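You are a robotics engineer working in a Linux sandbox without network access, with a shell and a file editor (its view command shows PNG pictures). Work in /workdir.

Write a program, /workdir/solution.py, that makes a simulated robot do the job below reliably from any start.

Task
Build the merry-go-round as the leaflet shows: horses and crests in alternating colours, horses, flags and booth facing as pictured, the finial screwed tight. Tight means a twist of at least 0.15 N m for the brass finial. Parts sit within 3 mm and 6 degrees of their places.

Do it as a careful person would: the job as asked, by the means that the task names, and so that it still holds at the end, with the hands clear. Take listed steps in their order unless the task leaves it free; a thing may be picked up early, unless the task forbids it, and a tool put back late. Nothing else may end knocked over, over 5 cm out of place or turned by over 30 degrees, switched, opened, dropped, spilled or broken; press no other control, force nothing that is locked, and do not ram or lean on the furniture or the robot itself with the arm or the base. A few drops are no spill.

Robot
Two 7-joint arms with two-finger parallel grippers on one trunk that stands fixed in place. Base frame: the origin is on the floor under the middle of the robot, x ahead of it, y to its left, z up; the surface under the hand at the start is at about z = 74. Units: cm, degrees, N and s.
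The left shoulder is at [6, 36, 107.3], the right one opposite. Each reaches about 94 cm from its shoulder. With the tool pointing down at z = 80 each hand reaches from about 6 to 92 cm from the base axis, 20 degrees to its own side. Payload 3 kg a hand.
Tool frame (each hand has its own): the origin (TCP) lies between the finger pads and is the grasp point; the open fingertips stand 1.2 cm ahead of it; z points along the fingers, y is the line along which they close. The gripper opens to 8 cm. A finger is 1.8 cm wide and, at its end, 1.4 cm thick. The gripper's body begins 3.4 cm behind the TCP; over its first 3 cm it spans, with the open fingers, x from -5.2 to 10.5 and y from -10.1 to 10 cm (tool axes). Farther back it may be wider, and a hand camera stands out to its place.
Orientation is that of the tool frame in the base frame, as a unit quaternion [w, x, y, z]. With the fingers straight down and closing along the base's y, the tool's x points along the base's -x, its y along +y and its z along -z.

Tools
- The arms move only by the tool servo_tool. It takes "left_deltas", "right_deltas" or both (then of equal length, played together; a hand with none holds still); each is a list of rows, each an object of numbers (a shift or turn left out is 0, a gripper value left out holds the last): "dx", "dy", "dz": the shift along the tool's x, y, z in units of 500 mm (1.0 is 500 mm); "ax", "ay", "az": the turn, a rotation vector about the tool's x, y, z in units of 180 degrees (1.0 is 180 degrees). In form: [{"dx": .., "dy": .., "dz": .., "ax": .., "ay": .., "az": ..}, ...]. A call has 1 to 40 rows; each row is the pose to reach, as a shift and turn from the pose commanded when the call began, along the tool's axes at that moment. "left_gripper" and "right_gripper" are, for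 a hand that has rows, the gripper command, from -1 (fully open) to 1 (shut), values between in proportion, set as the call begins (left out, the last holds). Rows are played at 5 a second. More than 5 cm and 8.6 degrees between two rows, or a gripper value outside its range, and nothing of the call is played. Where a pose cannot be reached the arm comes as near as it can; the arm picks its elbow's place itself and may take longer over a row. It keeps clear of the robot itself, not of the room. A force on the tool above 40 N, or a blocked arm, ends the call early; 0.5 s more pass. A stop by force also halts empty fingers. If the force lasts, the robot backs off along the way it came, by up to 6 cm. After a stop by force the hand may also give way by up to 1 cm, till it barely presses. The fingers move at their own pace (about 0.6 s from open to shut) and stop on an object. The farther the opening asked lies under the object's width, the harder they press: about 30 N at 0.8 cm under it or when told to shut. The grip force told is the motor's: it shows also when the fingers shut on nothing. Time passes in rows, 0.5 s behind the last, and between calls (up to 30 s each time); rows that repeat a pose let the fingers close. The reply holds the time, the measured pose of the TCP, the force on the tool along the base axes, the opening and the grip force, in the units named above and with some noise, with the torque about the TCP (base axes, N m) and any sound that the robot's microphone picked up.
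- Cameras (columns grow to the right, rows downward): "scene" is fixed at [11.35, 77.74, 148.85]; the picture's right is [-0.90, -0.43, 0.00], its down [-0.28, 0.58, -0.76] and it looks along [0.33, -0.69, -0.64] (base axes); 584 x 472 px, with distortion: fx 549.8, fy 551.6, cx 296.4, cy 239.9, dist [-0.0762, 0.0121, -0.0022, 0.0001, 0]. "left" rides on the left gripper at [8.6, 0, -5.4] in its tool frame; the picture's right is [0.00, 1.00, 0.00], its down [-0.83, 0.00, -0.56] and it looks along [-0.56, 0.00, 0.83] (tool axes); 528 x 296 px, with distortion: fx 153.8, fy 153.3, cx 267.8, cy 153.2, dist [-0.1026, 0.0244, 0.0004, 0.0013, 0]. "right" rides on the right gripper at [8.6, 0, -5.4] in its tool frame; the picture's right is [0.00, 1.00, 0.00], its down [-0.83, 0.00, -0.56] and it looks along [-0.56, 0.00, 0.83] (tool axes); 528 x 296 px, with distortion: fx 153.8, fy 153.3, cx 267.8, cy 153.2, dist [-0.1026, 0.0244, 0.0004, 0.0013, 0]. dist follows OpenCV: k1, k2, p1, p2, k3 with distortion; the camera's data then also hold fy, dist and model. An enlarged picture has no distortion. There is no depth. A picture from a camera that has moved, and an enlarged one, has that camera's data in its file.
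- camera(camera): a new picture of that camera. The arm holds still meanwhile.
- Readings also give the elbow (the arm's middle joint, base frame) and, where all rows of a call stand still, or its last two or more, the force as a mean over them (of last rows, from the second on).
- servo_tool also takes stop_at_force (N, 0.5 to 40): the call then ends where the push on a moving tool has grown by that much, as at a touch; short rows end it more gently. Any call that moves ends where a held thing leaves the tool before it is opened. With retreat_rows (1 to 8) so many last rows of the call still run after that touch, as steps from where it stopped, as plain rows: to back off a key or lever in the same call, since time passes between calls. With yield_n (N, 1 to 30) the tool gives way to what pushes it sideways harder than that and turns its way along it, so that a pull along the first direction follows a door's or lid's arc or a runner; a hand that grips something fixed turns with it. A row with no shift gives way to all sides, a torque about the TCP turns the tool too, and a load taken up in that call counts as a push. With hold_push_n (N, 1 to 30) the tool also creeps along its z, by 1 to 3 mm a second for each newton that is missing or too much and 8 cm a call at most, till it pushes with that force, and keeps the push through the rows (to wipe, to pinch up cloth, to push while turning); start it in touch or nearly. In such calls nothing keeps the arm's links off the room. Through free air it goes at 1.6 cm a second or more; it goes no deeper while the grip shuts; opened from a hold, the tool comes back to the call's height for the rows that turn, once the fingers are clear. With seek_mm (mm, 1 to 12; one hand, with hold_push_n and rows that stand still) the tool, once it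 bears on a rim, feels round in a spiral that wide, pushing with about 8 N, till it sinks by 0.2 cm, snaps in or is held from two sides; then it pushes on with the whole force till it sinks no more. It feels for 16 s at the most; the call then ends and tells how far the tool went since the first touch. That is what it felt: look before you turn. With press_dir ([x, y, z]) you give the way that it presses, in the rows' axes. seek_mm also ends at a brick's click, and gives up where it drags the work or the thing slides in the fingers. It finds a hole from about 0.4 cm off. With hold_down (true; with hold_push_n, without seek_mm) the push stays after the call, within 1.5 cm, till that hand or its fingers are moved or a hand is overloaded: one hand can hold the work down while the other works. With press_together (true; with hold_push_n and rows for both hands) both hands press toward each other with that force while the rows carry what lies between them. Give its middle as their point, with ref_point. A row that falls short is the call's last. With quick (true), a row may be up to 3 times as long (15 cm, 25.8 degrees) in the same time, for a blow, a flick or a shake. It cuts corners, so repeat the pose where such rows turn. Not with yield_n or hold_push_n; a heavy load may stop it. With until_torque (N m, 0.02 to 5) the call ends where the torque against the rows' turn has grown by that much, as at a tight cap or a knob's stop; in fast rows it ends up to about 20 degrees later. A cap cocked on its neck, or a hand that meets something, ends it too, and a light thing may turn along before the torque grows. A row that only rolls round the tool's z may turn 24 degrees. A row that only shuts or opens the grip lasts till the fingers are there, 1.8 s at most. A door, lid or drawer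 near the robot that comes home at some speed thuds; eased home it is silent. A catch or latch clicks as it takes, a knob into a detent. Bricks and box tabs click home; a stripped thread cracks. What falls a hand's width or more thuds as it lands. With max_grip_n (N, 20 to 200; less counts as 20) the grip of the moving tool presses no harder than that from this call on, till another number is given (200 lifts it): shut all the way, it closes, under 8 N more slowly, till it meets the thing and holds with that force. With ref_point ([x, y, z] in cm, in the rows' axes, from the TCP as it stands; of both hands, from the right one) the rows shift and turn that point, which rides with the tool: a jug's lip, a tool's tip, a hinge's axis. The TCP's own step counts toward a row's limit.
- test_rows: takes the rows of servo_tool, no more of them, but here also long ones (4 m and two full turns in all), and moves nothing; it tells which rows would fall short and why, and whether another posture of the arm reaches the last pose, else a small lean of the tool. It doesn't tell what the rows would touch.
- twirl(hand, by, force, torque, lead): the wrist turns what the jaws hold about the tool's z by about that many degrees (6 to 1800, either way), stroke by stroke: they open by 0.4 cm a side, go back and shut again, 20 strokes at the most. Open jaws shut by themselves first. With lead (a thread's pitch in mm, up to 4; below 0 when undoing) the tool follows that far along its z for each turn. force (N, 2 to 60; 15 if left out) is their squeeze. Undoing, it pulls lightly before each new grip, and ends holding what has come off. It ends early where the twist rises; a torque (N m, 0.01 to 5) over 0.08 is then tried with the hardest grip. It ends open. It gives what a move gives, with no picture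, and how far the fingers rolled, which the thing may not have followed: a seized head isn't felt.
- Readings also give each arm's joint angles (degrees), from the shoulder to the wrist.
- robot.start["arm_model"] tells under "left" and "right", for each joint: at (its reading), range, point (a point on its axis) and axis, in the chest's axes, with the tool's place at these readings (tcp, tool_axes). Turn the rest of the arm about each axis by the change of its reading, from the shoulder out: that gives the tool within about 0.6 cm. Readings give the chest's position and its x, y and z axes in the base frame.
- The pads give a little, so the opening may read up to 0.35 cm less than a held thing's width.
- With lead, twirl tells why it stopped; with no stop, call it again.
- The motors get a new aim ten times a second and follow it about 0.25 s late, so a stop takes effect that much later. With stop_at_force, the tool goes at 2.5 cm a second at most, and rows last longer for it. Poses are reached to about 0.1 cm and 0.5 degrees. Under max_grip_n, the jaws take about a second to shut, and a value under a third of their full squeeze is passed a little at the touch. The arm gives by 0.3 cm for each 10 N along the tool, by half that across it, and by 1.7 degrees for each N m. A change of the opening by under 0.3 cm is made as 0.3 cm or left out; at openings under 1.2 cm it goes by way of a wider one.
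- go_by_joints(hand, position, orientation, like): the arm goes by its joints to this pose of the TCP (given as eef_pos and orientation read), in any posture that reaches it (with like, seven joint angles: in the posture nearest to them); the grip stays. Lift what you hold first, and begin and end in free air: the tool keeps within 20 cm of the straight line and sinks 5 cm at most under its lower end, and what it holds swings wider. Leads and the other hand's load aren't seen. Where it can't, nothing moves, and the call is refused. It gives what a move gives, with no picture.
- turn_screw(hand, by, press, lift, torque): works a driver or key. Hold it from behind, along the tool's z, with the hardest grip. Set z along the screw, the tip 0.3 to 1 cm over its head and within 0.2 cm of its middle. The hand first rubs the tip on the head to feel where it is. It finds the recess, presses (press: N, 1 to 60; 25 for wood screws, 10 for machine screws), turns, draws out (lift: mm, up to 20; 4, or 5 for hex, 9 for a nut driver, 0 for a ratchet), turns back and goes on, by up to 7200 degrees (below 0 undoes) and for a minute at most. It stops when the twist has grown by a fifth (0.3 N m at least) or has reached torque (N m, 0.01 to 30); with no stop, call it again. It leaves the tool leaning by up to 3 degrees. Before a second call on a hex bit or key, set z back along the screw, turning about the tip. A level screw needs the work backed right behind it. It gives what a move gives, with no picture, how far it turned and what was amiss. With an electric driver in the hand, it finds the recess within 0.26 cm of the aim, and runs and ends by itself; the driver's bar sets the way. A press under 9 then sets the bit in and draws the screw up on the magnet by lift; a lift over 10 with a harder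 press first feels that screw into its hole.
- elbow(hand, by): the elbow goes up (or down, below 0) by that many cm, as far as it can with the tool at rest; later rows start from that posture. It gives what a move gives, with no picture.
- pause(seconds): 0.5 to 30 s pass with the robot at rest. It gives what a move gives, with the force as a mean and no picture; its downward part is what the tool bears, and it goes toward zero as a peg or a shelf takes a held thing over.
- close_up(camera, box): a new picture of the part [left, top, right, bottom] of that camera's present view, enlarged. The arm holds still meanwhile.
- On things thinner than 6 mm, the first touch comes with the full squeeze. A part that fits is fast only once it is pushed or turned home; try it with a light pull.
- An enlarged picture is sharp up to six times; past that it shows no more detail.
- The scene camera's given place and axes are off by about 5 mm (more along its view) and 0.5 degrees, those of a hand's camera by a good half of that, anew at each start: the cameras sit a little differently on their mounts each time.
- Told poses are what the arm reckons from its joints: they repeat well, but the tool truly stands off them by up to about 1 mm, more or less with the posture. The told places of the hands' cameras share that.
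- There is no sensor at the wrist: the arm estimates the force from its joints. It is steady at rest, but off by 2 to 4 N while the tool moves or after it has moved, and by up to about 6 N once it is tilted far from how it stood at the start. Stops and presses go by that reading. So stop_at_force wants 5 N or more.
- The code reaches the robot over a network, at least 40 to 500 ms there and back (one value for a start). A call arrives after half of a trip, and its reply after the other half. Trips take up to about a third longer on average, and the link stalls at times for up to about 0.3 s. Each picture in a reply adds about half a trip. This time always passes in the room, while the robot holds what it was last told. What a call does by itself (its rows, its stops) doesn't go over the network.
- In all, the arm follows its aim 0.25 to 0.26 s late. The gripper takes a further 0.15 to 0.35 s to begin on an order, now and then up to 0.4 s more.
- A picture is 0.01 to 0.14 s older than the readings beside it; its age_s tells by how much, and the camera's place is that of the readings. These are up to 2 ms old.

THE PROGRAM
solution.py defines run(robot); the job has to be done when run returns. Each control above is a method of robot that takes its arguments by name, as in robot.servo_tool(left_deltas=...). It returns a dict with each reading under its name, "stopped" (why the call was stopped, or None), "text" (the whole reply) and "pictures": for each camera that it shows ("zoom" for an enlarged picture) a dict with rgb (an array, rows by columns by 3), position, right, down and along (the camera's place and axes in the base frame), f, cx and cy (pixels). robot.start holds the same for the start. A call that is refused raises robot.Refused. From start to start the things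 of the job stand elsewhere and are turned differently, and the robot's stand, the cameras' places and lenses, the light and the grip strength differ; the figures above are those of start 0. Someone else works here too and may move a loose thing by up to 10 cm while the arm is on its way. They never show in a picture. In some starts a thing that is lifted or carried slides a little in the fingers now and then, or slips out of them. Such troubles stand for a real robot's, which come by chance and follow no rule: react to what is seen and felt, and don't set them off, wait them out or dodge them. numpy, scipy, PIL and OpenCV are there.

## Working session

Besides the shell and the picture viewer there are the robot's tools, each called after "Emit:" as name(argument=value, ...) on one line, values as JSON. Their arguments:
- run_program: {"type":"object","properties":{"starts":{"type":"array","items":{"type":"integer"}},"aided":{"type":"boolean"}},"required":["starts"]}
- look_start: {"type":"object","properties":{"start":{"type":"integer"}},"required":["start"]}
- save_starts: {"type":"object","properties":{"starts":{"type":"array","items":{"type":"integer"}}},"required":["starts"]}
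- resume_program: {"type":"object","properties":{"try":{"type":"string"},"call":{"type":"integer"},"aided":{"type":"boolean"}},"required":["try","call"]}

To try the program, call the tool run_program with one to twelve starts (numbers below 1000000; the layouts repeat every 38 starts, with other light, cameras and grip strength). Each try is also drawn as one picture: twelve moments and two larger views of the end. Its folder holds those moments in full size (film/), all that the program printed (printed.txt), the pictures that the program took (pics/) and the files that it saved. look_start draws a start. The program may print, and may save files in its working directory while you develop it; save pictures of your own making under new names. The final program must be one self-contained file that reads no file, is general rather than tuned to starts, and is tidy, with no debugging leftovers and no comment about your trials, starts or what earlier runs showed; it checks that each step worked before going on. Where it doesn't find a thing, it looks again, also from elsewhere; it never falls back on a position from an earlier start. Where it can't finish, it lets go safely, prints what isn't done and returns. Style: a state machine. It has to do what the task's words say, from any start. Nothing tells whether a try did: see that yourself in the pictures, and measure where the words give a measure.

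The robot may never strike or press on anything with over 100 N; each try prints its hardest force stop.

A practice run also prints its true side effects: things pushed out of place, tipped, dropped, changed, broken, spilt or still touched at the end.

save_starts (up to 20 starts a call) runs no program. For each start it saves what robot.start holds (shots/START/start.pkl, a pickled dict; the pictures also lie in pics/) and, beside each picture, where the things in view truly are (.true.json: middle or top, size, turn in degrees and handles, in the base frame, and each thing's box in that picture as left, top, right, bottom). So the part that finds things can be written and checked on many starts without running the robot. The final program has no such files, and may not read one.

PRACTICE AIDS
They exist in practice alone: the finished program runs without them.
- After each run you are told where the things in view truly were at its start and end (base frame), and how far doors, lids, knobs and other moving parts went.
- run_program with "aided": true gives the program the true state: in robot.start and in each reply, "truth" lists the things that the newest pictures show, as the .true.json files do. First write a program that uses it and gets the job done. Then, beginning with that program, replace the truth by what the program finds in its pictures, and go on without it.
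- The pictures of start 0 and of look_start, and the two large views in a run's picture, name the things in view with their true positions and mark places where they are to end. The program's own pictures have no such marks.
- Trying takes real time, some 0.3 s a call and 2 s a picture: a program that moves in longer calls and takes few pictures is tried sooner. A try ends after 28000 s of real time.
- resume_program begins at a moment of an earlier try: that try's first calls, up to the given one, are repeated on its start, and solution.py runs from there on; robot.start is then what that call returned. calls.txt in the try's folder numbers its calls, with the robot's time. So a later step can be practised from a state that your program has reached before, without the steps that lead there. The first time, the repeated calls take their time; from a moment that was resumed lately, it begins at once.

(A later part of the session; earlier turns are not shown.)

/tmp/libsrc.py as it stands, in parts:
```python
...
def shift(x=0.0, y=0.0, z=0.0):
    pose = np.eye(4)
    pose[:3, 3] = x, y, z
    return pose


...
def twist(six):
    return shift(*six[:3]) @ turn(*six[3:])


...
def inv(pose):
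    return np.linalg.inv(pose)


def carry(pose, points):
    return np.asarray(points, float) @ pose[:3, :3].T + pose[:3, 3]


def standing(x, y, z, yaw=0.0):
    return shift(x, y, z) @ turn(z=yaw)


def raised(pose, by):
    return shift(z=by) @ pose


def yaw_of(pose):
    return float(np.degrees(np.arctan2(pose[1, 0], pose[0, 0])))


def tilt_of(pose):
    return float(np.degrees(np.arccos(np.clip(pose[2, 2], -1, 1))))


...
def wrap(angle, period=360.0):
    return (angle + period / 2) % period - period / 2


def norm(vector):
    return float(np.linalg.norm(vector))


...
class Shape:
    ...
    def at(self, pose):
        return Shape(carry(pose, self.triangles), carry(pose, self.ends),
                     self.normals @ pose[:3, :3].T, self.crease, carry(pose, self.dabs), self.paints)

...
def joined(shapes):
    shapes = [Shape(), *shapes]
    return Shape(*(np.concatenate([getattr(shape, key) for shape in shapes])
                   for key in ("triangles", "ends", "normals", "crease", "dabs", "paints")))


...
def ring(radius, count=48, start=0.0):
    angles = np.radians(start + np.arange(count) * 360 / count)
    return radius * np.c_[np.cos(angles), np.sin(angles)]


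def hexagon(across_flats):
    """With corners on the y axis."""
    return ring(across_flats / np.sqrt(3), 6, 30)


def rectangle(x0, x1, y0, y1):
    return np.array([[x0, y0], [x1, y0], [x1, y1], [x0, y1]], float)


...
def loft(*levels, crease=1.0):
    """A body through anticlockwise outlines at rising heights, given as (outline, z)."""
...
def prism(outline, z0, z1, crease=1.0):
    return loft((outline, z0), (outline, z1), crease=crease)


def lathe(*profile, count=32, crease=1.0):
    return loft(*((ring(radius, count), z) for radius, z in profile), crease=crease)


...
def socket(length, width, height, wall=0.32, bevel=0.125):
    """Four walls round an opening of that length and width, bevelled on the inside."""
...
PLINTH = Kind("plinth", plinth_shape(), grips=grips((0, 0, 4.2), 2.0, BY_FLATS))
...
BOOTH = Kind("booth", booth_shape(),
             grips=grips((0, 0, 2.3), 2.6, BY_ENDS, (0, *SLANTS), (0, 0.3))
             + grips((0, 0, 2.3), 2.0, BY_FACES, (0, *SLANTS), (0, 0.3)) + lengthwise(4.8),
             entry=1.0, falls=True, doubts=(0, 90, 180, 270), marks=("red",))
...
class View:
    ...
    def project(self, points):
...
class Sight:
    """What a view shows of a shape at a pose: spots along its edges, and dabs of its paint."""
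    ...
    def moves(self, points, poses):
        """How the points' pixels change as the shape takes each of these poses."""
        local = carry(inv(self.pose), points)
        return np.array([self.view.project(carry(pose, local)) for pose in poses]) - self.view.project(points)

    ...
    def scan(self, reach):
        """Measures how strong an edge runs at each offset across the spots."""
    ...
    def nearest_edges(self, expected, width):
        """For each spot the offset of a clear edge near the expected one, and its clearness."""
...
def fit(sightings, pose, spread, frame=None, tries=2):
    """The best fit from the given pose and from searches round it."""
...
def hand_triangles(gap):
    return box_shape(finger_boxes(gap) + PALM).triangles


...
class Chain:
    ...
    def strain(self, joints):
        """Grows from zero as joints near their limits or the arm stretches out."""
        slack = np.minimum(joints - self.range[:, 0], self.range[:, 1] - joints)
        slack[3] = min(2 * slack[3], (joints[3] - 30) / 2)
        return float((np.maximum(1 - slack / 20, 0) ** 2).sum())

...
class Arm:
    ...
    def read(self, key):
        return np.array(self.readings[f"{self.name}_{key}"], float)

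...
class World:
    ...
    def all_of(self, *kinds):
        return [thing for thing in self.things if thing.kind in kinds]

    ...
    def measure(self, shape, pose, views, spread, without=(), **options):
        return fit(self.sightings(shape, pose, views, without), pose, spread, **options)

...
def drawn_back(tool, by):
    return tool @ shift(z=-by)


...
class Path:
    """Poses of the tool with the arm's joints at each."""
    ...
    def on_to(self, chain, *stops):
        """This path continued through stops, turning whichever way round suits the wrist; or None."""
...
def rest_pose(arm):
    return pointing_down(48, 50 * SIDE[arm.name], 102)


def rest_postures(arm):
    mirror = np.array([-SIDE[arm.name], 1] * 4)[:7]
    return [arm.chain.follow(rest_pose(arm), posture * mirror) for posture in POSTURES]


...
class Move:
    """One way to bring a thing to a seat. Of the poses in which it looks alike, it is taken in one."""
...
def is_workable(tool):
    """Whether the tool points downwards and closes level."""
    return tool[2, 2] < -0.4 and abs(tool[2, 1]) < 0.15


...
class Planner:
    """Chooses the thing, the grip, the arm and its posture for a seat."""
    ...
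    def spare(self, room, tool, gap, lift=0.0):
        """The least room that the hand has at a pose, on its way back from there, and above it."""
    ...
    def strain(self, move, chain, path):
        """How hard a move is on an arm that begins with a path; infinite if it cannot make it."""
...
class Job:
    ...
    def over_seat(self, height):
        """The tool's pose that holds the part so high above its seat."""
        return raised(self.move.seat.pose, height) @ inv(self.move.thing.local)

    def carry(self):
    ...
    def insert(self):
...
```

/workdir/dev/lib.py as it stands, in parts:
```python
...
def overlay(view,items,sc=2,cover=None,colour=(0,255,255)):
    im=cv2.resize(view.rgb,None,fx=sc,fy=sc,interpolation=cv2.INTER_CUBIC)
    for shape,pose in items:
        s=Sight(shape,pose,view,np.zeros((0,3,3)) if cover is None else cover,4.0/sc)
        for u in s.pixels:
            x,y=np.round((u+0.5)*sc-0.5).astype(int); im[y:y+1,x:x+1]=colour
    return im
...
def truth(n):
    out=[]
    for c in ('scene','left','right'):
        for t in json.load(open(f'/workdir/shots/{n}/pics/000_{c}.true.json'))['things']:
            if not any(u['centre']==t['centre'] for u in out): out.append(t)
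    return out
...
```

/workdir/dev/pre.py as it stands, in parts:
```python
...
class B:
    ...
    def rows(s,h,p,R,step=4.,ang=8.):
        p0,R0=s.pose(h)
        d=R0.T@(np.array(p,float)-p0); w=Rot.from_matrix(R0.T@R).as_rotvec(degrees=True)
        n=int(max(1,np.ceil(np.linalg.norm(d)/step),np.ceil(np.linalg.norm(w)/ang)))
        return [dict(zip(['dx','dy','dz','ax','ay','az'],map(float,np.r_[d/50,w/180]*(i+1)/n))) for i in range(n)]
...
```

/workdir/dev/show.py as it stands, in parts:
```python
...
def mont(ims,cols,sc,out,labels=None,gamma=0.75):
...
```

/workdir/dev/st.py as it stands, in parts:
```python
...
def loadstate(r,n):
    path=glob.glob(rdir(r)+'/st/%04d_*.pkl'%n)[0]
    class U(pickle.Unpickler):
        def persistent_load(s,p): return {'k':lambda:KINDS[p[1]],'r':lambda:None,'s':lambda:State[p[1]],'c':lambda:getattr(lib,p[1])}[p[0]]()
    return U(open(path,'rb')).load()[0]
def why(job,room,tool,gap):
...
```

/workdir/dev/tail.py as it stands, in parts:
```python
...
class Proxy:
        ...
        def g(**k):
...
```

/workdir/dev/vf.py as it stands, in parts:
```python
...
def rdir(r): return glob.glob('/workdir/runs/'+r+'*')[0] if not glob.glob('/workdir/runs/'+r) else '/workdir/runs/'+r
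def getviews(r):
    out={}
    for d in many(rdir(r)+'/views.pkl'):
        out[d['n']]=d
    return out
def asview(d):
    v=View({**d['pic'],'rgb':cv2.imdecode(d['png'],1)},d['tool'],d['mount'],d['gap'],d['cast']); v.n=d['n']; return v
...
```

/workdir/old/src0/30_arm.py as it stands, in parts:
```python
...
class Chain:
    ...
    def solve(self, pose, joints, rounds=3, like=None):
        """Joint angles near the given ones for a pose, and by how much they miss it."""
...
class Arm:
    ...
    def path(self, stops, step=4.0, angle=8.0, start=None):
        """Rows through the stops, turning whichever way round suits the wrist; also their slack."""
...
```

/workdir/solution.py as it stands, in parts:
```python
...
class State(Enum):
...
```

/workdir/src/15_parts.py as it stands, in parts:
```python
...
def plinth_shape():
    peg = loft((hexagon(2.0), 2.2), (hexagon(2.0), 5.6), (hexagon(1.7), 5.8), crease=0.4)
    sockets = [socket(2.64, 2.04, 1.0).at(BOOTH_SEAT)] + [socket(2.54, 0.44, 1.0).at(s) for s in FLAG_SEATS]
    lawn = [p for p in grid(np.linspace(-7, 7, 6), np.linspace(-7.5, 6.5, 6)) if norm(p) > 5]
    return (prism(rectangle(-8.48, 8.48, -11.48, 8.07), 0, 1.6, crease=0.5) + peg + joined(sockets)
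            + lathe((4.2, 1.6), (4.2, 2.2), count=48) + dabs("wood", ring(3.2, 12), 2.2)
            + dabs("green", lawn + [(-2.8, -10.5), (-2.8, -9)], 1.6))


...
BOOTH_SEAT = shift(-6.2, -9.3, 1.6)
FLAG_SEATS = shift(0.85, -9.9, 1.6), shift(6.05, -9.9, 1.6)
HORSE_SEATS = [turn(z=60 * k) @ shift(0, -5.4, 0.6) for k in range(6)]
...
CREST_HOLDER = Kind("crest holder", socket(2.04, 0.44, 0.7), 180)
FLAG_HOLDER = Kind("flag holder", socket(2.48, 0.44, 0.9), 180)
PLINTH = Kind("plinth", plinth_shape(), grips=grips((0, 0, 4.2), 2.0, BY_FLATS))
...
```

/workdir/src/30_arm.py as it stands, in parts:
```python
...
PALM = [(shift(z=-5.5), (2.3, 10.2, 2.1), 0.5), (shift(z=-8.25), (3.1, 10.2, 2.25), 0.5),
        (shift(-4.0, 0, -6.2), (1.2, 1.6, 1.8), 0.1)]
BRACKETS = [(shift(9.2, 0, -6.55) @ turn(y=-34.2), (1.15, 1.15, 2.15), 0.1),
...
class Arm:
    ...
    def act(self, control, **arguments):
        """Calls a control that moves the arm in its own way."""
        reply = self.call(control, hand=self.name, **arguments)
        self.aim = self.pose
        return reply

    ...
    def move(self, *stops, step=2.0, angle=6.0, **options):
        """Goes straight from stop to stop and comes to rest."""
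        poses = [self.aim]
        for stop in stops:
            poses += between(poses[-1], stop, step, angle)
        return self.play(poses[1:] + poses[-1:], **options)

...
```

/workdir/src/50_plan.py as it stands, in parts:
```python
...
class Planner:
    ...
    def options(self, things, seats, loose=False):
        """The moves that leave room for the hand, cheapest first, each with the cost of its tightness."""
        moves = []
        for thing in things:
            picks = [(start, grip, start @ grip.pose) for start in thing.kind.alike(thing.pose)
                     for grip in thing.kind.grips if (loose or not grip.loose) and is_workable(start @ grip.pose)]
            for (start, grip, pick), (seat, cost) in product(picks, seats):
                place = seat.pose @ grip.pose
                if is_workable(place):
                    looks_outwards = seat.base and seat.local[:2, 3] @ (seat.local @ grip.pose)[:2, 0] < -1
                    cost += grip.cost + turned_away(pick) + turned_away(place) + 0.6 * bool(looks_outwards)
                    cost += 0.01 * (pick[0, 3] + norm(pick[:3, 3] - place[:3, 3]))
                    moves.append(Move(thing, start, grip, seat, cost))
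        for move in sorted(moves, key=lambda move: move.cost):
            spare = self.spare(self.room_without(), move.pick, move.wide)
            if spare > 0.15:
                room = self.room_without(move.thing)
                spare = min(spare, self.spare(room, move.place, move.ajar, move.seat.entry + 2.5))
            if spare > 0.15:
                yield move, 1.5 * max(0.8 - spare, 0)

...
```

```bash
cd /workdir; cat > dev/sf.py <<'E'
"""parametric shape fit over several (view, pose, cover) groups; each group has its own pose correction"""
import sys; sys.path.insert(0,'/workdir/dev')
from st import *
def bind(shape,local):
    a,b=shape.ends[:,0],shape.ends[:,1]; d=b-a
    s=np.clip(((local[:,None]-a)*d).sum(2)/np.maximum((d*d).sum(1),1e-9),0,1)
    e=np.linalg.norm(local[:,None]-a-s[...,None]*d,axis=2).argmin(1)
    return e,s[np.arange(len(e)),e][:,None]
def shapefit(build,p,groups,sg=0.1,reaches=(6,4,3,2.5,2,2),fixed=()):
    keys=[k for k in p if k not in fixed]; p0=dict(p); p=dict(p); G=[np.zeros(6) for g in groups]; N=len(keys)+6*len(groups)
    for reach in reaches:
        sh=build(p); alt=[build({**p,k:p[k]+1e-3}) for k in keys]; rows=[]
        for gi,(views,pose,spread) in enumerate(groups):
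            P=pose@twist(G[gi])
            for v,cover in views:
                s=Sight(sh,P,v,cover,3.0)
                if not len(s.spots): continue
                e,f=bind(sh,carry(inv(P),s.spots)); J=np.zeros((len(e),N))
                base=v.project(carry(P,sh.ends[e,0]*(1-f)+sh.ends[e,1]*f))
                for i,a in enumerate(alt): J[:,i]=((v.project(carry(P,a.ends[e,0]*(1-f)+a.ends[e,1]*f))-base)*s.across).sum(1)/1e-3
                J[:,len(keys)+6*gi:len(keys)+6*gi+6]=(s.moves(s.spots,[pose@twist(G[gi]+1e-3*u) for u in np.eye(6)])*s.across).sum(2).T/1e-3
                s.scan(reach); rows.append((s,J))
        x=np.r_[[p[k]-p0[k] for k in keys],np.ravel(G)]; sp=np.r_[[sg]*len(keys),np.ravel([g[2] for g in groups])]; step=np.zeros(N)
        for width in reach/2*np.linspace(1,.5,5):
            H=np.diag(sp**-2.); g=-x/sp**2; ok=tot=0
            for s,J in rows:
                ex=J@step; off,cl=s.nearest_edges(ex,width); t=0.5*s.weight*cl/(1+((off-ex)/(0.6*width))**2)**2
                H+=J.T@(J*t[:,None]); g+=J.T@(t*off); ok+=(s.weight*cl*(abs(off-ex)<1)).sum(); tot+=s.weight.sum()
            step=np.linalg.solve(H,g)
        for i,k in enumerate(keys): p[k]+=step[i]
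        G=[G[i]+step[len(keys)+6*i:len(keys)+6*i+6] for i in range(len(G))]
    sd=np.sqrt(np.diag(np.linalg.inv(H)))
    print('e %.3f'%(ok/tot),' '.join('%s=%.3f(%.0f)'%(k,p[k],1000*sd[i]) for i,k in enumerate(keys)))
    return p,[g[1]@twist(x) for g,x in zip(groups,G)]
E
cat > dev/b2.py <<'E'
from sf import *
def plinth(p):
    peg = loft((hexagon(2.0), 2.2), (hexagon(2.0), p['pt']-.2), (hexagon(1.7), p['pt']), crease=0.4)
    h=p['h']
    sockets = [socket(p['bl'], p['bw'], p['bh'],p['wall'],p['bev']).at(shift(p['bx'],p['by'],h))] + [socket(p['fl'], p['fw'], p['fh'],p['wall'],p['bev']).at(shift(x,p['fy'],h)) for x in (p['f0'],p['f1'])]
    return prism(rectangle(p['x0'],p['x1'],p['y0'],p['y1']), 0, h, crease=0.5) + peg + joined(sockets)+ lathe((p['r'], h), (p['r'], p['h2']), count=48)
p=dict(pt=5.8,h=1.6,bl=2.64,bw=2.04,bh=1,wall=.32,bev=.125,bx=-6.2,by=-9.3,fl=2.54,fw=.44,fh=1,fy=-9.9,f0=.85,f1=6.05,x0=-8.48,x1=8.48,y0=-11.48,y1=8.07,r=4.2,h2=2.2)
groups=[]
V=getviews('015'); job=loadstate('015',432); W=job.world; pl=job.plinth.thing
lv=standing(65.6,-2.15,74,-92.7)
for n in (433,435,441,447):
    v=asview(V[n]); c=W.cover(v,pl.middle,15,[pl]); f=W.measure(PLINTH.shape,lv,[v],(0.3,0.3,0.1,.3,.3,2),[pl],frame=lv,tries=4)
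    groups.append(([(v,c)],f.pose,(.1,.1,.05,.2,.2,1)))
for r in ('012','011_start0','011_start13','011_start6'):
    V=getviews(r); ns=[n for n in sorted(V) if n>0]
    w=pickle.load(open('/workdir/runs/012_start1/fits.pkl','rb')) if 0 else None
    for hand in ('left','right'):
        mine=[n for n in ns if V[n]['hand']==hand]; mount=V[mine[-1]]['mount']; t=[t for t in V[mine[0]]['truth'] if 'plinth' in t['name']][0]
        P=standing(*t['centre'],t['yaw'])@shift(*-PLINTH.shape.middle); vs=[]
        for n in mine[:3]:
            v=asview(V[n]); v.mount=mount; vs.append((v,carry(v.tool,hand_triangles(v.gap))))
        f=fit([(PLINTH.shape,v,c) for v,c in vs],P,(.2,.2,.1,.2,.2,1)); print(r,hand,round(f.edges,2),f.values)
        if f.edges>0.6: groups.append((vs,f.pose,(.1,.1,.05,.2,.2,1)))
q,poses=shapefit(plinth,p,groups)
mont([overlay(groups[i][0][0][0],[(plinth(q),poses[i])],3,groups[i][0][0][1])[::-1,::-1] for i in (2,5)],1,1,'/workdir/pics/a.png')
E
cd dev; python b2.py
```

```text
012 left 0.86 [-0.03  0.04 -0.04  0.    0.11  0.04]
012 right 0.75 [-0.03  0.04 -0.05 -0.05  0.07  0.14]Traceback (most recent call last):
  File "/workdir/dev/b2.py", line 15, in <module>
    V=getviews(r); ns=[n for n in sorted(V) if n>0]
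  File "/workdir/dev/vf.py", line 14, in getviews
    out[d['n']]=d
        ~^^^^^
TypeError: list indices must be integers or slices, not str
```

```bash
cd /workdir/dev; python - <<'E'
s=open('b2.py').read()
s=s.replace("    V=getviews(r); ns=[n for n in sorted(V) if n>0]\n","""    if r=='012': V=getviews(r)
    else:
        V=dict(enumerate(pickle.load(open(rdir(r)+'/views.pkl','rb')),1))
        for n,d in V.items(): d.update(n=n,truth=truth(int(r.split('start')[1]))); d.setdefault('cast',(0,0))
        V={n:d for n,d in V.items() if 'dist' not in d['pic']}
    ns=[n for n in sorted(V) if n>0]
""")
open('b2.py','w').write(s)
E
python b2.py
```

```text
012 left 0.86 [-0.03  0.04 -0.04  0.    0.11  0.04]
012 right 0.75 [-0.03  0.04 -0.05 -0.05  0.07  0.14]
011_start0 left 0.69 [-0.05 -0.   -0.13 -0.11 -0.08 -0.39]
011_start0 right 0.47 [-0.03  0.06  0.13  0.09 -0.09 -0.55]
011_start13 left 0.46 [ 0.14  0.18  0.25 -0.08 -0.08  0.13]
011_start13 right 0.59 [-0.1  -0.14 -0.08  0.12  0.13 -0.51]
011_start6 left 0.8 [ 0.02  0.04  0.17 -0.    0.2  -0.04]
011_start6 right 0.46 [ 0.12 -0.1   0.09 -0.07 -0.17  0.14]
e 0.767 pt=5.768(21) h=1.603(10) bl=2.669(13) bw=2.067(15) bh=0.956(9) wall=0.330(6) bev=0.113(7) bx=-6.202(9) by=-9.287(9) fl=2.423(17) fw=0.420(11) fh=0.982(8) fy=-9.909(7) f0=0.810(13) f1=6.015(13) x0=-8.470(7) x1=8.484(7) y0=-11.476(7) y1=8.083(9) r=4.236(4) h2=2.179(14)
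```

```bash
cd /workdir/dev; cat > b3.py <<'E'
from st import *
V=getviews('015')
for n,dz in ((432,None),(438,0),(444,0)):
    job=loadstate('015',n); W=job.world; m=job.move
    for z in (1.3,1.0,0.5,0):
        tool=job.over_seat(z); print(n,z,tool[:3,3],why(job,None,tool,2.55)[:6])
job=loadstate('015',419) if glob.glob(rdir('015')+'/st/0419*') else None
P=Planner(job.world,job.arms.values(),[]); seat=[s for s in job.seats if s.thing is None][0]; th=job.world.all_of(BOOTH)
for g in BOOTH.grips:
    pl=seat.pose@g.pose
    if is_workable(pl) and abs(wrap(yaw_of(pl)-180))<100:
        sp=P.spare(P.room_without(th[0]),pl,g.width+.9,3.5)
        if sp>0:
            m=Move(th[0],th[0].pose,g,seat,0); r=[]
            for arm in job.arms.values():
                for po in rest_postures(arm):
                    pa=Path([rest_pose(arm)],[po]).on_to(arm.chain,raised(pl,10),drawn_back(pl,6),pl)
                    r.append('-' if pa is None else '%.1f'%arm.chain.strain(pa.postures[-1]))
            print('yaw %.0f lean %.0f cost %.2f spare %.2f'%(wrap(yaw_of(pl)-180),180-tilt_of(pl),g.cost,sp),*r)
E
python b3.py; grep -A12 "^437\|#437" ../runs/015_start1/calls.txt | head -20
```

```text
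432 1.3 [56.53  4.78 79.67] [('upper deck', np.float64(0.46)), ('teal crest', np.float64(0.59)), ('booth', np.float64(-0.45))]
432 1.0 [56.53  4.78 79.37] [('upper deck', np.float64(0.29)), ('booth', np.float64(-0.58))]
432 0.5 [56.53  4.78 78.87] [('upper deck', np.float64(0.21)), ('booth', np.float64(-0.9))]
432 0 [56.53  4.78 78.37] [('plinth', np.float64(0.21)), ('upper deck', np.float64(0.32)), ('booth', np.float64(-1.27))]
438 1.3 [56.49  4.53 79.47] [('upper deck', np.float64(0.55)), ('booth', np.float64(-0.16))]
438 1.0 [56.49  4.53 79.17] [('upper deck', np.float64(0.37)), ('booth', np.float64(-0.16))]
438 0.5 [56.49  4.53 78.67] [('upper deck', np.float64(0.29)), ('booth', np.float64(-0.15))]
438 0 [56.49  4.53 78.17] [('plinth', np.float64(0.24)), ('upper deck', np.float64(0.35)), ('booth', np.float64(-0.48))]
444 1.3 [56.64  4.43 79.4 ] [('upper deck', np.float64(0.57)), ('booth', np.float64(-0.12))]
444 1.0 [56.64  4.43 79.1 ] [('upper deck', np.float64(0.39)), ('booth', np.float64(-0.12))]
444 0.5 [56.64  4.43 78.6 ] [('upper deck', np.float64(0.28)), ('booth', np.float64(-0.22))]
444 0 [56.64  4.43 78.1 ] [('plinth', np.float64(0.25)), ('upper deck', np.float64(0.35)), ('booth', np.float64(-0.55))]
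yaw -4 lean 25 cost 0.62 spare 0.28 0.0 0.0 0.0 0.1 0.0 0.0 1.0 1.0 0.0 0.4
yaw -4 lean 25 cost 1.23 spare 0.29 0.0 0.0 0.0 0.1 0.0 0.0 1.0 1.0 0.0 0.4
yaw -4 lean 30 cost 0.75 spare 0.45 0.5 0.0 0.0 0.1 0.0 0.2 1.1 1.1 0.0 0.5
yaw -4 lean 30 cost 1.35 spare 0.66 0.5 0.0 0.0 0.0 0.0 0.2 1.1 1.1 0.0 0.5
yaw -4 lean 35 cost 0.88 spare 0.44 1.0 0.0 0.0 0.1 0.0 1.0 1.3 1.3 0.1 0.7
yaw -4 lean 35 cost 1.48 spare 0.63 1.0 0.0 0.0 0.1 0.0 1.0 1.3 1.3 0.1 0.7
yaw -4 lean 40 cost 1.00 spare 0.45 0.9 0.0 0.0 0.2 0.0 0.8 1.5 1.5 0.1 0.9
yaw -4 lean 40 cost 1.60 spare 0.61 0.9 0.0 0.0 0.3 0.0 0.8 1.5 1.5 0.1 0.9
yaw -4 lean 45 cost 1.12 spare 0.46 0.8 0.0 0.0 0.5 0.0 0.8 1.7 1.7 0.2 1.0
yaw -4 lean 45 cost 1.73 spare 0.60 0.8 0.0 0.0 0.5 0.0 0.8 0.0 1.7 0.2 1.0
yaw -4 lean 50 cost 1.25 spare 0.21 0.8 0.0 0.1 0.8 0.2 0.8 0.1 1.8 0.4 1.0
yaw -4 lean 50 cost 1.85 spare 0.40 0.8 0.0 0.1 0.8 0.2 0.8 0.1 1.8 0.4 1.0
yaw 87 lean 65 cost 1.62 spare 0.45 0.0 0.0 0.0 0.3 1.1 - - - - -
yaw 87 lean 65 cost 2.23 spare 0.56 0.0 0.0 0.0 0.3 1.1 - - - - -
yaw 87 lean 60 cost 1.50 spare 0.45 0.0 0.0 0.0 0.1 1.0 - - - - -
yaw 87 lean 60 cost 2.10 spare 0.56 0.0 0.0 0.0 0.1 1.0 - - - - -
yaw 86 lean 55 cost 1.38 spare 0.22 0.0 0.0 0.0 0.2 0.6 - - - - -
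yaw 86 lean 55 cost 1.98 spare 0.49 0.0 0.0 0.0 0.2 0.6 - - - - -
yaw 86 lean 50 cost 1.85 spare 0.23 0.0 0.0 0.0 0.5 0.5 - - - - -
437 900.2 s servo_tool
438 902.0 s servo_tool
439 902.1 s close_up
440 905.5 s servo_tool
441 905.6 s close_up
442 908.0 s servo_tool
443 909.8 s servo_tool
444 911.4 s servo_tool
445 911.4 s close_up
446 914.0 s servo_tool
447 914.1 s close_up
448 916.2 s servo_tool
449 918.0 s servo_tool
```

```bash
cd /workdir/dev; cat > b4.py <<'E'
from st import *
V=getviews('015')
for n,p in ((436,(56.35,4.61,79.04)),(442,(56.63,4.55,79.2)),(448,(56.64,4.43,79.19))):
    tool=V[n-1]['tool'].copy(); tool[:3,3]=p
    pts=np.c_[ring(8,120)+(65.6,-2.2),np.full(120,85.3)]; L=carry(inv(tool),pts); L=L[(L[:,0]>-6.5)]
    print(n,[tuple(x.round(2).tolist()) for x in L[::2]])
E
python b4.py; cd ..; python - <<'E'
import cv2,numpy as np
a=cv2.imread('runs/015_start1/film/10_900s.png'); print(a.shape)
h,w=a.shape[:2]
c=a[int(h*.4):int(h*.72),int(w*.3):int(w*.7)]
cv2.imwrite('pics/a.png',cv2.resize(c,None,fx=5,fy=5,interpolation=cv2.INTER_CUBIC))
E
```

```text
436 [(-6.25, -0.65, -3.95), (-5.75, -1.27, -4.19), (-5.3, -1.95, -4.41), (-4.93, -2.68, -4.59), (-4.62, -3.44, -4.74), (-4.38, -4.24, -4.85), (-4.23, -5.06, -4.93), (-4.15, -5.89, -4.97), (-4.15, -6.73, -4.97), (-4.23, -7.56, -4.93), (-4.39, -8.38, -4.86), (-4.62, -9.17, -4.75), (-4.93, -9.94, -4.6), (-5.3, -10.66, -4.42), (-5.75, -11.34, -4.21), (-6.25, -11.97, -3.97)]
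442 [(-6.22, -0.42, -3.76), (-5.68, -1.0, -4.02), (-5.2, -1.64, -4.25), (-4.78, -2.34, -4.45), (-4.42, -3.08, -4.61), (-4.14, -3.86, -4.74), (-3.93, -4.66, -4.84), (-3.8, -5.49, -4.9), (-3.75, -6.33, -4.91), (-3.78, -7.16, -4.9), (-3.89, -7.99, -4.84), (-4.07, -8.8, -4.74), (-4.33, -9.59, -4.61), (-4.66, -10.34, -4.45), (-5.06, -11.05, -4.25), (-5.52, -11.71, -4.02), (-6.05, -12.3, -3.76)]
448 [(-6.24, -0.2, -3.74), (-5.7, -0.79, -4.0), (-5.23, -1.44, -4.24), (-4.82, -2.14, -4.44), (-4.48, -2.88, -4.62), (-4.21, -3.66, -4.75), (-4.01, -4.47, -4.85), (-3.89, -5.3, -4.92), (-3.85, -6.14, -4.94), (-3.89, -6.97, -4.92), (-4.0, -7.8, -4.87), (-4.2, -8.61, -4.78), (-4.46, -9.39, -4.65), (-4.8, -10.14, -4.48), (-5.21, -10.84, -4.29), (-5.68, -11.5, -4.06), (-6.21, -12.09, -3.8)]
(400, 640, 3)
```

```bash
cd /workdir; sed -n '160,180p' runs/015_start1/log.txt | cut -c1-220; cat runs/015_start1/printed.txt; ls runs/015_start1/st; python dev/vf.py 015 392 394 400 400r
```

```text
    fit finial      v[392] s0.40 e 0.70 p 0.84 n  168 d [-0.08  0.    0.08 -0.07  1.95  0.03]  0.0s
    fit plinth      v[392] s0.20 e 0.62 p 0.84 n 1062 d [-0.01  0.07 -0.02  0.26 -0.12  0.02] TRUE err [-0.05  0.1  -0.07] yaw 0.1 tilt 0 1.0s
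    fit canopy      v[392] s0.05 e 0.68 p 0.85 n  381 d [ 0.03 -0.01  0.01 -0.01  0.19 -0.6 ]  0.1s
  #393 servo_tool r rows 6 t 744 pos [65.41 -2.06 91.92] F [-0.1  1.3 -0.9] gap 2.53 J [ 54  35 -28  96  18  52  23]  
    fit finial      v[394] s0.08 e 0.69 p 0.85 n  191 d [ 0.    0.   -0.    0.   -0.05 -0.01]  0.2s
    fit plinth      v[394] s0.20 e 0.60 p 0.81 n 1098 d [ 0.01 -0.04  0.   -0.13  0.1  -0.06] TRUE err [-0.08  0.08 -0.06] yaw 0.0 tilt 0 1.0s
    fit canopy      v[394] s0.05 e 0.66 p 0.76 n  410 d [ 0.    0.01 -0.   -0.06 -0.02  0.04]  0.1s
  #395 servo_tool r rows 2 t 746 pos [65.4  -2.07 91.68] F [-1.   1.5 -0.7] gap 2.53 J [ 54  36 -28  96  18  51  23]  
INSERT call 395 real 156
  #396 servo_tool r rows 10 t 749 pos [65.46 -2.11 91.11] F [ 0.8 -0.3 -0.3] gap 2.53 J [ 53  36 -27  96  18  51  23] STOP stopped in row 10 (right hand): the force on the tool changed by as much as was asked; the comman
SCREW call 396 real 159
  #397 twirl r rows 0 t 811 pos [65.13 -2.22 91.15] F [-0.2  2.  -0.8] gap 4.03 J [ 46  34 -19  97  12  50 118]  fingers rolled: 990.0 strokes: 7
RELEASE call 397 real 234
  #398 servo_tool r rows 3 t 813 pos [65.13 -2.22 91.15] F [-0.3  2.  -0.8] gap 3.52 J [ 46  34 -19  97  12  50 118]  
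  #399 servo_tool r rows 9 t 815 pos [64.89 -2.2  97.13] F [ 0.2  0.1 -1. ] gap 3.52 J [ 47  29 -20  95  10  56 119]  
CHECK call 399 real 237
    fit plinth      v[400] s0.20 e 0.51 p 0.88 n 1540 d [-0.08  0.03  0.14 -0.28  0.35 -0.92] TRUE err [-0.03  0.17  0.09] yaw -0.9 tilt 0 2.5s
    fit canopy      v[400] s0.05 e 0.62 p 0.79 n  568 d [ 0.01 -0.01 -0.06 -0.06 -0.52  0.83]  0.2s
    fit finial      v[400] s0.15 e 0.65 p 0.71 n  214 d [-0.4  -0.19 -0.33  1.23 -2.17 91.28]  0.1s
PLAN call 400 real 240
APPROACH call 400 real 246 booth right REST at [ 53.23 -34.13  77.05] yaws 93 -90 leans 0 0 cost 3.91 None
not done: booth
not done: flag
not done: flag
seated 17 attempts [1, 1, 1, 1, 1, 1, 1, 1, 1, 1, 1, 1, 1, 1, 2, 1, 3, 3, 0, 0] calls 450 real 333 cpu 45
0293_PLAN.pkl
0298_CARRY.pkl
0302_ALIGN.pkl
0310_PLAN.pkl
0315_CARRY.pkl
0319_ALIGN.pkl
0327_PLAN.pkl
0333_CARRY.pkl
0339_ALIGN.pkl
0347_PLAN.pkl
0353_CARRY.pkl
0357_ALIGN.pkl
0365_PLAN.pkl
0370_CARRY.pkl
0374_ALIGN.pkl
0382_PLAN.pkl
0387_CARRY.pkl
0391_ALIGN.pkl
0396_SCREW.pkl
0400_PLAN.pkl
0406_CARRY.pkl
0411_ALIGN.pkl
0419_PLAN.pkl
0421_PLAN.pkl
0427_CARRY.pkl
0432_ALIGN.pkl
0438_ALIGN.pkl
0444_ALIGN.pkl
```

View /workdir/pics/a.png

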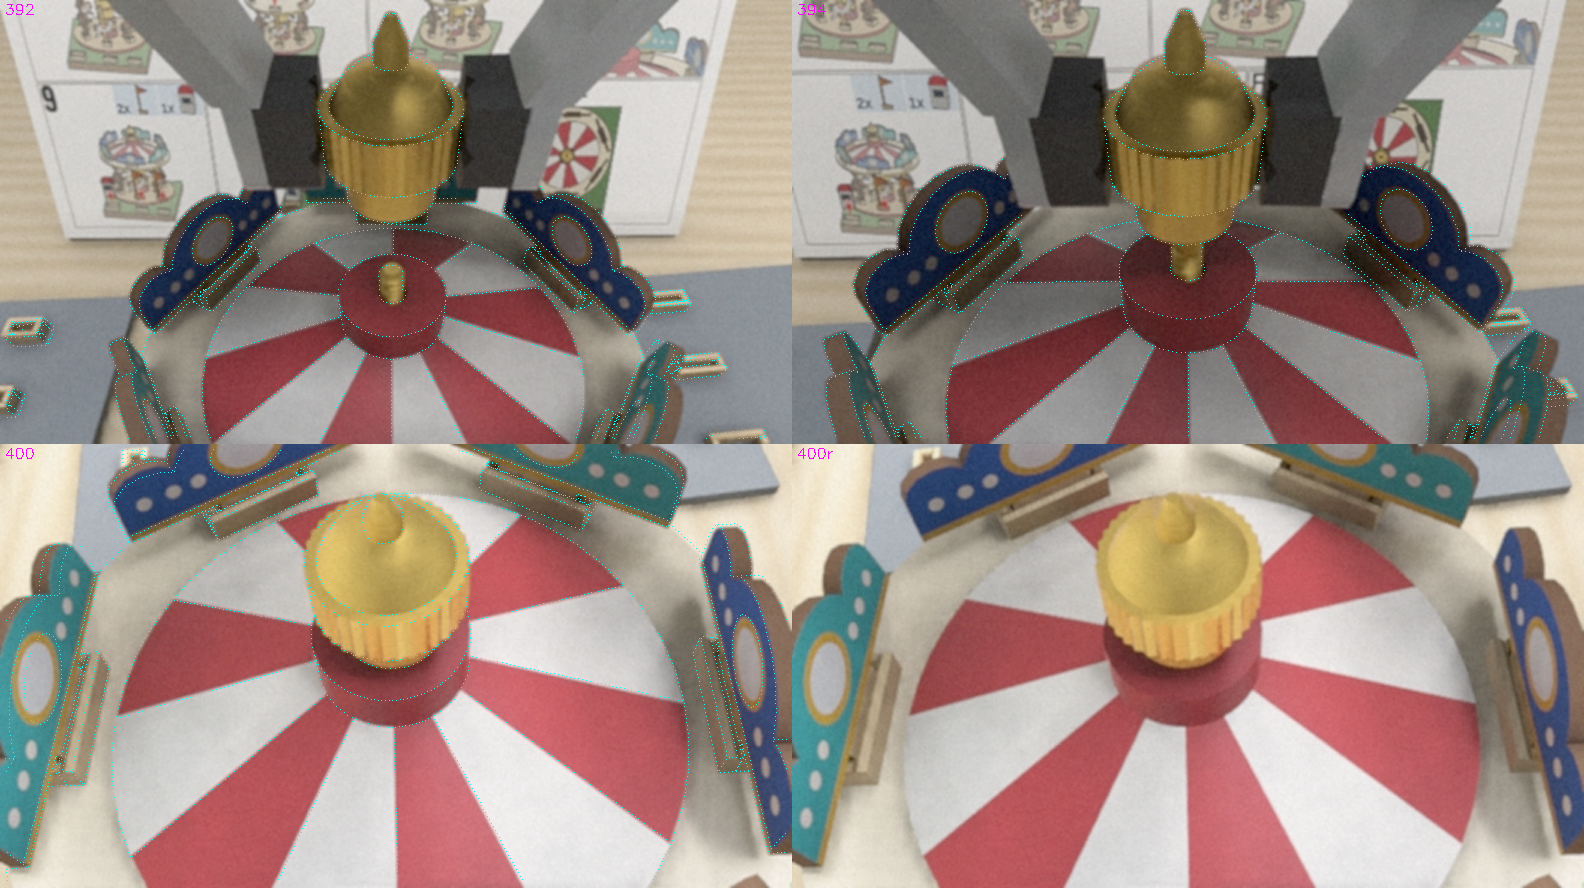

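```bash
cd /workdir; python - <<'E'
import re
def sub(f,a,b):
    s=open(f).read(); assert a in s,a; open(f,'w').write(s.replace(a,b))
sub('src/15_parts.py','socket(2.64, 2.04, 1.0).at(BOOTH_SEAT)] + [socket(2.54, 0.44, 1.0)','socket(2.66, 2.06, 0.98).at(BOOTH_SEAT)] + [socket(2.44, 0.44, 0.98)')
sub('src/15_parts.py','FLAG_SEATS = shift(0.85, -9.9, 1.6), shift(6.05, -9.9, 1.6)','FLAG_SEATS = shift(0.8, -9.9, 1.6), shift(6.0, -9.9, 1.6)')
sub('src/15_parts.py','socket(2.48, 0.44, 0.9)','socket(2.44, 0.44, 0.9)')
sub('src/15_parts.py','lathe((4.2, 1.6), (4.2, 2.2), count=48)','lathe((4.23, 1.6), (4.23, 2.2), count=48)')
sub('src/30_arm.py','(shift(-4.0, 0, -6.2), (1.2, 1.6, 1.8), 0.1)','(shift(-4.0, 0, -6.05), (1.35, 1.75, 1.95), 0.1)')
sub('src/50_plan.py','yield move, 1.5 * max(0.8 - spare, 0)','yield move, 1.5 * max(0.8 - spare, 0) + 8 * max(0.4 - spare, 0)')
E
cat > dev/h1.py <<'E'
def hook(job,state):
    arm=job.move.arm
    r=arm.act("twirl", by=1800, lead=1.0, torque=0.2); print(r['text']); print({k:v for k,v in r.items() if not k.startswith(('left','right','text','truth'))})
    return State.RELEASE
E
echo "{'resume':'/workdir/runs/015_start1/st/0396_SCREW.pkl','hook':'/workdir/dev/h1.py'}" > dev/cfg.txt; cat src/*.py dev/tail.py > solution.py
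```

```text
(no output)
```

Emit:
resume_program(try="015_start1", call=396, aided=true)

```text
start 1: the program ran to its end; ended at 942 s after 60 calls; force stops 0; side effects: mg booth is still touched; picture: runs/016_start1/film.png
truly, at the start (base frame, cm): fairground plinth middle [63.9, -2.1, 76.9], turned -93.0 degrees; round platform middle [72.3, 34.4, 75.8], turned 74.0 degrees; carousel horse middle [58.2, 37.4, 78.6], turned -90.0 degrees; carousel horse middle [53.0, 30.4, 78.6], turned -90.0 degrees; carousel horse middle [75.2, 18.5, 78.6], turned -90.0 degrees; carousel horse middle [53.0, 37.4, 78.6], turned -90.0 degrees; carousel horse middle [70.6, 18.5, 78.6], turned -90.0 degrees; carousel horse middle [66.0, 18.5, 78.6], turned -90.0 degrees; centre column middle [54.9, -28.7, 80.3], turned -87.0 degrees; upper deck middle [73.0, -36.9, 75.5], turned 151.0 degrees; painted crest middle [52.5, -20.2, 76.3], turned -87.0 degrees; painted crest middle [57.1, -20.0, 76.3], turned -87.0 degrees; painted crest middle [66.3, -19.5, 76.3], turned -87.0 degrees; painted crest middle [61.7, -19.7, 76.3], turned -87.0 degrees; painted crest middle [70.9, -19.2, 76.3], turned -87.0 degrees; painted crest middle [75.4, -19.0, 76.3], turned -87.0 degrees
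truly, at the end (base frame, cm): fairground plinth middle [63.9, -2.1, 76.9], turned -93.0 degrees; round platform middle [65.6, -2.2, 77.3], turned 87.0 degrees; carousel horse middle [68.4, 2.5, 80.7], turned 147.0 degrees; carousel horse middle [63.0, 2.6, 80.7], turned -153.0 degrees; carousel horse middle [68.1, -6.9, 80.7], turned 27.0 degrees; carousel horse middle [62.7, -6.8, 80.7], turned -33.0 degrees; carousel horse middle [60.2, -2.0, 80.7], turned -93.0 degrees; carousel horse middle [70.9, -2.3, 80.7], turned 87.0 degrees; centre column middle [65.6, -2.2, 84.0], turned -94.0 degrees; upper deck middle [65.6, -2.2, 85.6], turned 146.0 degrees; painted crest middle [58.8, -1.6, 86.9], turned 86.0 degrees; painted crest middle [61.8, -7.8, 86.9], turned 146.0 degrees; painted crest middle [68.5, -8.3, 86.9], turned -154.0 degrees; painted crest middle [72.4, -2.6, 86.9], turned -94.0 degrees; painted crest middle [69.4, 3.5, 86.9], turned 146.0 degrees; painted crest middle [62.7, 4.0, 86.9], turned 26.0 degrees
clock: 811.5
left_eef_pos: [48.02, 50.05, 101.98]
left_orientation: [0.003, 0.003, 1.0, -0.001]
left_force: [0.8, -0.7, 0.1]
left_mean force: [1.03, -1.02, 0.19]
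left_torque: [0.02, 0.06, 0.03]
left_finger_gap: 3.67
left_grip_force: 0.0
left_joint angles: [-8.2, -14.6, -10.2, 142.6, -3.0, 51.6, -16.5]
left_elbow: [5.7, 37.4, 139.9]
right_eef_pos: [65.14, -2.22, 91.19]
right_orientation: [0.012, 0.734, 0.679, 0.008]
right_force: [0.3, 0.6, -0.7]
right_mean force: [0.34, 0.76, -0.55]
right_torque: [-0.04, 0.03, 0.05]
right_finger_gap: 4.03
right_grip_force: 0.1
right_joint angles: [44.6, 33.7, -17.0, 96.6, 10.6, 50.3, 118.1]
right_elbow: [24.8, -20.83, 129.18]
chest position: [-0.01, 0.01, 107.31]
chest axes: [[1.0, 0.0, 0.0], [0.0, 1.0, 0.0], [0.0, 0.0, 1.0]]
fingers rolled: 990.0
strokes: 7
{'stopped': None, 'clock': 811.5, 'chest position': [-0.01, 0.01, 107.31], 'chest axes': [[1.0, 0.0, 0.0], [0.0, 1.0, 0.0], [0.0, 0.0, 1.0]], 'fingers rolled': 990.0, 'strokes': 7, 'pictures': {}}
not done: booth
not done: flag
not done: flag
seated 17 attempts [1, 1, 1, 1, 1, 1, 1, 1, 1, 1, 1, 1, 1, 1, 2, 1, 3, 5, 0, 0] calls 456 real 172 cpu 26
```

```bash
cd /workdir; python dev/sl.py 016 60; cut -c1-200 runs/016_start1/log.txt | tail -42
```

```text
== 016_start1
 [CHE plinth v400 e0.54 p0.92] [CHE finial v400 e0.66 p0.72 d[-0.37 -0.2 -0.39 0.67 -1.57 90.61]]
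#400 booth r REST y93>-90: [APP booth v403 e0.85 p0.92 d[ -0.07 0.01 -0.05 0.09 -0.06 -179.88]]
#403 booth r y3>-4 l35>35: [APP booth v407 e0.79 p0.86 d[ -0.03 0.03 0.05 -0.23 0.29 179.97]]
#407 booth r REST y93>-30:
#426 booth r y61>-4 l30>30: [APP booth v428 e0.80 p0.86 d[ -0.05 -0.08 -0.07 0.07 1.05 -179.8 ]]
#428 booth r y-119>-4 l29>30: [APP booth v431 e0.78 p0.89 d[-0.08 -0.21 0.01 -0.05 -0.15 -0.1 ]] [ALI plinth v439 e0.56 p0.49] [ALI plinth v441 e0.52 p0.41] <INS #443 STOP stopped in row 8 (right hand): the force on the tool change> [ALI booth v445 e0.65 p0.47] [ALI plinth v445 e0.53 p0.46] [ALI plinth v447 e0.49 p0.44] <INS #449 STOP stopped in row 7 (right hand): the force on the tool change> [ALI plinth v451 e0.51 p0.44] [ALI plinth v453 e0.50 p0.44] <INS #455 STOP stopped in row 7 (right hand): the force on the tool change> FINISH
  #430 servo_tool r rows 5 t 900 pos [ 72.31 -32.17  82.54] F [-0.2  1.6 -1.5] gap 4.55 J [ 53  77 -68  78  42  78 107]  
    fit booth       v[431] s0.60 e 0.78 p 0.89 n  323 d [-0.08 -0.21  0.01 -0.05 -0.15 -0.1 ]  0.2s
GRASP call 431 real 132
  #432 servo_tool r rows 17 t 905 pos [ 70.74 -34.92  77.32] F [-0.3  1.1 -1.4] gap 4.55 J [ 53  80 -66  83  46  72 104]  
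    fit booth       v[433] s0.20 e 0.77 p 0.52 n  342 d [-0.02  0.05  0.02 -0.11  0.03 -0.43]  0.1s
  #434 servo_tool r rows 3 t 906 pos [ 70.74 -34.92  77.33] F [-0.3  1.  -1.4] gap 2.55 J [ 53  80 -66  83  46  72 104]  
CARRY call 434 real 135
  #435 servo_tool r rows 7 t 908 pos [ 70.73 -34.98  78.47] F [-0.1  0.  -2.4] gap 2.55 J [ 53  79 -66  84  45  73 104]  
  #436 servo_tool r rows 5 t 910 pos [ 70.78 -35.02  80.31] F [ 0.5  1.4 -2.4] gap 2.55 J [ 54  78 -67  84  44  74 104]  
    fit booth       v[437] s0.08 e 0.73 p 0.49 n  325 d [-0.02 -0.01 -0.01 -0.16 -0.27  0.4 ]  0.1s
  #438 servo_tool r rows 28 t 917 pos [56.37  4.69 81.83] F [ 0.4  0.3 -0.8] gap 2.55 J [ 92  53 -48 115  45  13  24]  
ALIGN call 438 real 144
    fit booth       v[439] s0.08 e 0.69 p 0.43 n  191 d [-0.01 -0.    0.02  0.01  0.73 -0.14]  0.1s
    fit plinth      v[439] s0.20 e 0.56 p 0.49 n 1232 d [ 0.1   0.07 -0.09 -0.33 -0.64  1.05] TRUE err [ 0.03  0.07 -0.09] yaw 0.4 tilt 0 1.3s
  #440 servo_tool r rows 7 t 920 pos [56.39  4.49 79.7 ] F [ 1.4  2.9 -1.9] gap 2.55 J [ 89  54 -44 114  46  10  22]  
    fit booth       v[441] s0.08 e 0.71 p 0.44 n  226 d [ 0.04 -0.01 -0.03 -0.06  0.6   0.04]  0.1s
    fit plinth      v[441] s0.20 e 0.52 p 0.41 n 1112 d [ 0.05 -0.02 -0.01 -0.01  0.3  -0.32] TRUE err [ 0.01  0.01 -0.11] yaw 0.1 tilt 0 0.9s
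  #442 servo_tool r rows 2 t 922 pos [56.48  4.51 79.49] F [ 0.8  1.7 -2.6] gap 2.55 J [ 89  55 -44 114  46   9  22]  
INSERT call 442 real 151
  #443 servo_tool r rows 12 t 924 pos [56.35  4.59 79.02] F [-1.9  0.1  0. ] gap 2.55 J [ 89  55 -44 114  46   9  22] STOP stopped in row 8 (right hand): the force on the tool changed by as much as wa
  #444 servo_tool r rows 6 t 926 pos [56.61  4.45 80.64] F [ 0.6  0.6 -1.8] gap 2.55 J [ 90  54 -46 115  45  11  23]  
ALIGN call 444 real 155
    fit booth       v[445] s0.08 e 0.65 p 0.47 n  207 d [ 0.01 -0.    0.   -0.07 -0.13  0.15]  0.1s
    fit plinth      v[445] s0.20 e 0.53 p 0.46 n 1139 d [-0.05  0.01  0.04  0.07 -0.24  0.23] TRUE err [ 0.02  0.07 -0.07] yaw 0.3 tilt 0 0.9s
  #446 servo_tool r rows 4 t 929 pos [56.49  4.53 79.85] F [ 1.2  0.6 -1. ] gap 2.55 J [ 90  55 -45 114  45  10  23]  
    fit booth       v[447] s0.08 e 0.70 p 0.49 n  222 d [ 0.01  0.   -0.01  0.05  0.29 -0.03]  0.1s
    fit plinth      v[447] s0.20 e 0.49 p 0.44 n 1123 d [ 0.02  0.02 -0.    0.1   0.31 -0.25] TRUE err [ 0.03  0.04 -0.08] yaw 0.1 tilt 0 0.8s
  #448 servo_tool r rows 2 t 930 pos [56.59  4.51 79.52] F [-0.6 -0.5 -1.6] gap 2.55 J [ 89  55 -44 114  45   9  23]  
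INSERT call 448 real 160
  #449 servo_tool r rows 12 t 933 pos [56.57  4.52 79.18] F [ 2.1  0.4 -1.6] gap 2.55 J [ 89  55 -44 114  45   8  23] STOP stopped in row 7 (right hand): the force on the tool changed by as much as wa
  #450 servo_tool r rows 6 t 934 pos [56.56  4.56 80.68] F [ 1.4  0.8 -1.5] gap 2.55 J [ 91  54 -46 115  44  10  24]  
ALIGN call 450 real 163
    fit booth       v[451] s0.08 e 0.66 p 0.42 n  208 d [ 0.01 -0.    0.   -0.   -0.12  0.03]  0.1s
    fit plinth      v[451] s0.20 e 0.51 p 0.44 n 1155 d [-0.01  0.    0.   -0.1  -0.26  0.25] TRUE err [ 0.04  0.05 -0.07] yaw 0.3 tilt 0 0.9s
  #452 servo_tool r rows 4 t 937 pos [56.55  4.49 79.8 ] F [ 0.2  2.  -2.1] gap 2.55 J [ 90  55 -45 114  44  10  23]  
    fit booth       v[453] s0.08 e 0.72 p 0.49 n  222 d [ 0.02  0.01 -0.01  0.08  0.25 -0.02]  0.1s
    fit plinth      v[453] s0.20 e 0.50 p 0.44 n 1110 d [ 0.06 -0.    0.01  0.01  0.19 -0.25] TRUE err [ 0.04 -0.01 -0.06] yaw 0.1 tilt 0 0.7s
  #454 servo_tool r rows 2 t 939 pos [56.61  4.49 79.55] F [-0.1  0.  -1.9] gap 2.55 J [ 90  55 -44 114  45  10  24]  
INSERT call 454 real 168
  #455 servo_tool r rows 12 t 941 pos [56.58  4.52 79.2 ] F [ 1.   1.6 -1.4] gap 2.55 J [ 89  55 -44 114  45   9  24] STOP stopped in row 7 (right hand): the force on the tool changed by as much as wa
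  #456 servo_tool r rows 6 t 942 pos [56.56  4.44 80.74] F [ 0.5  1.1 -1.2] gap 2.55 J [ 91  54 -46 115  44  10  24]  
FINISH call 456 real 172
```

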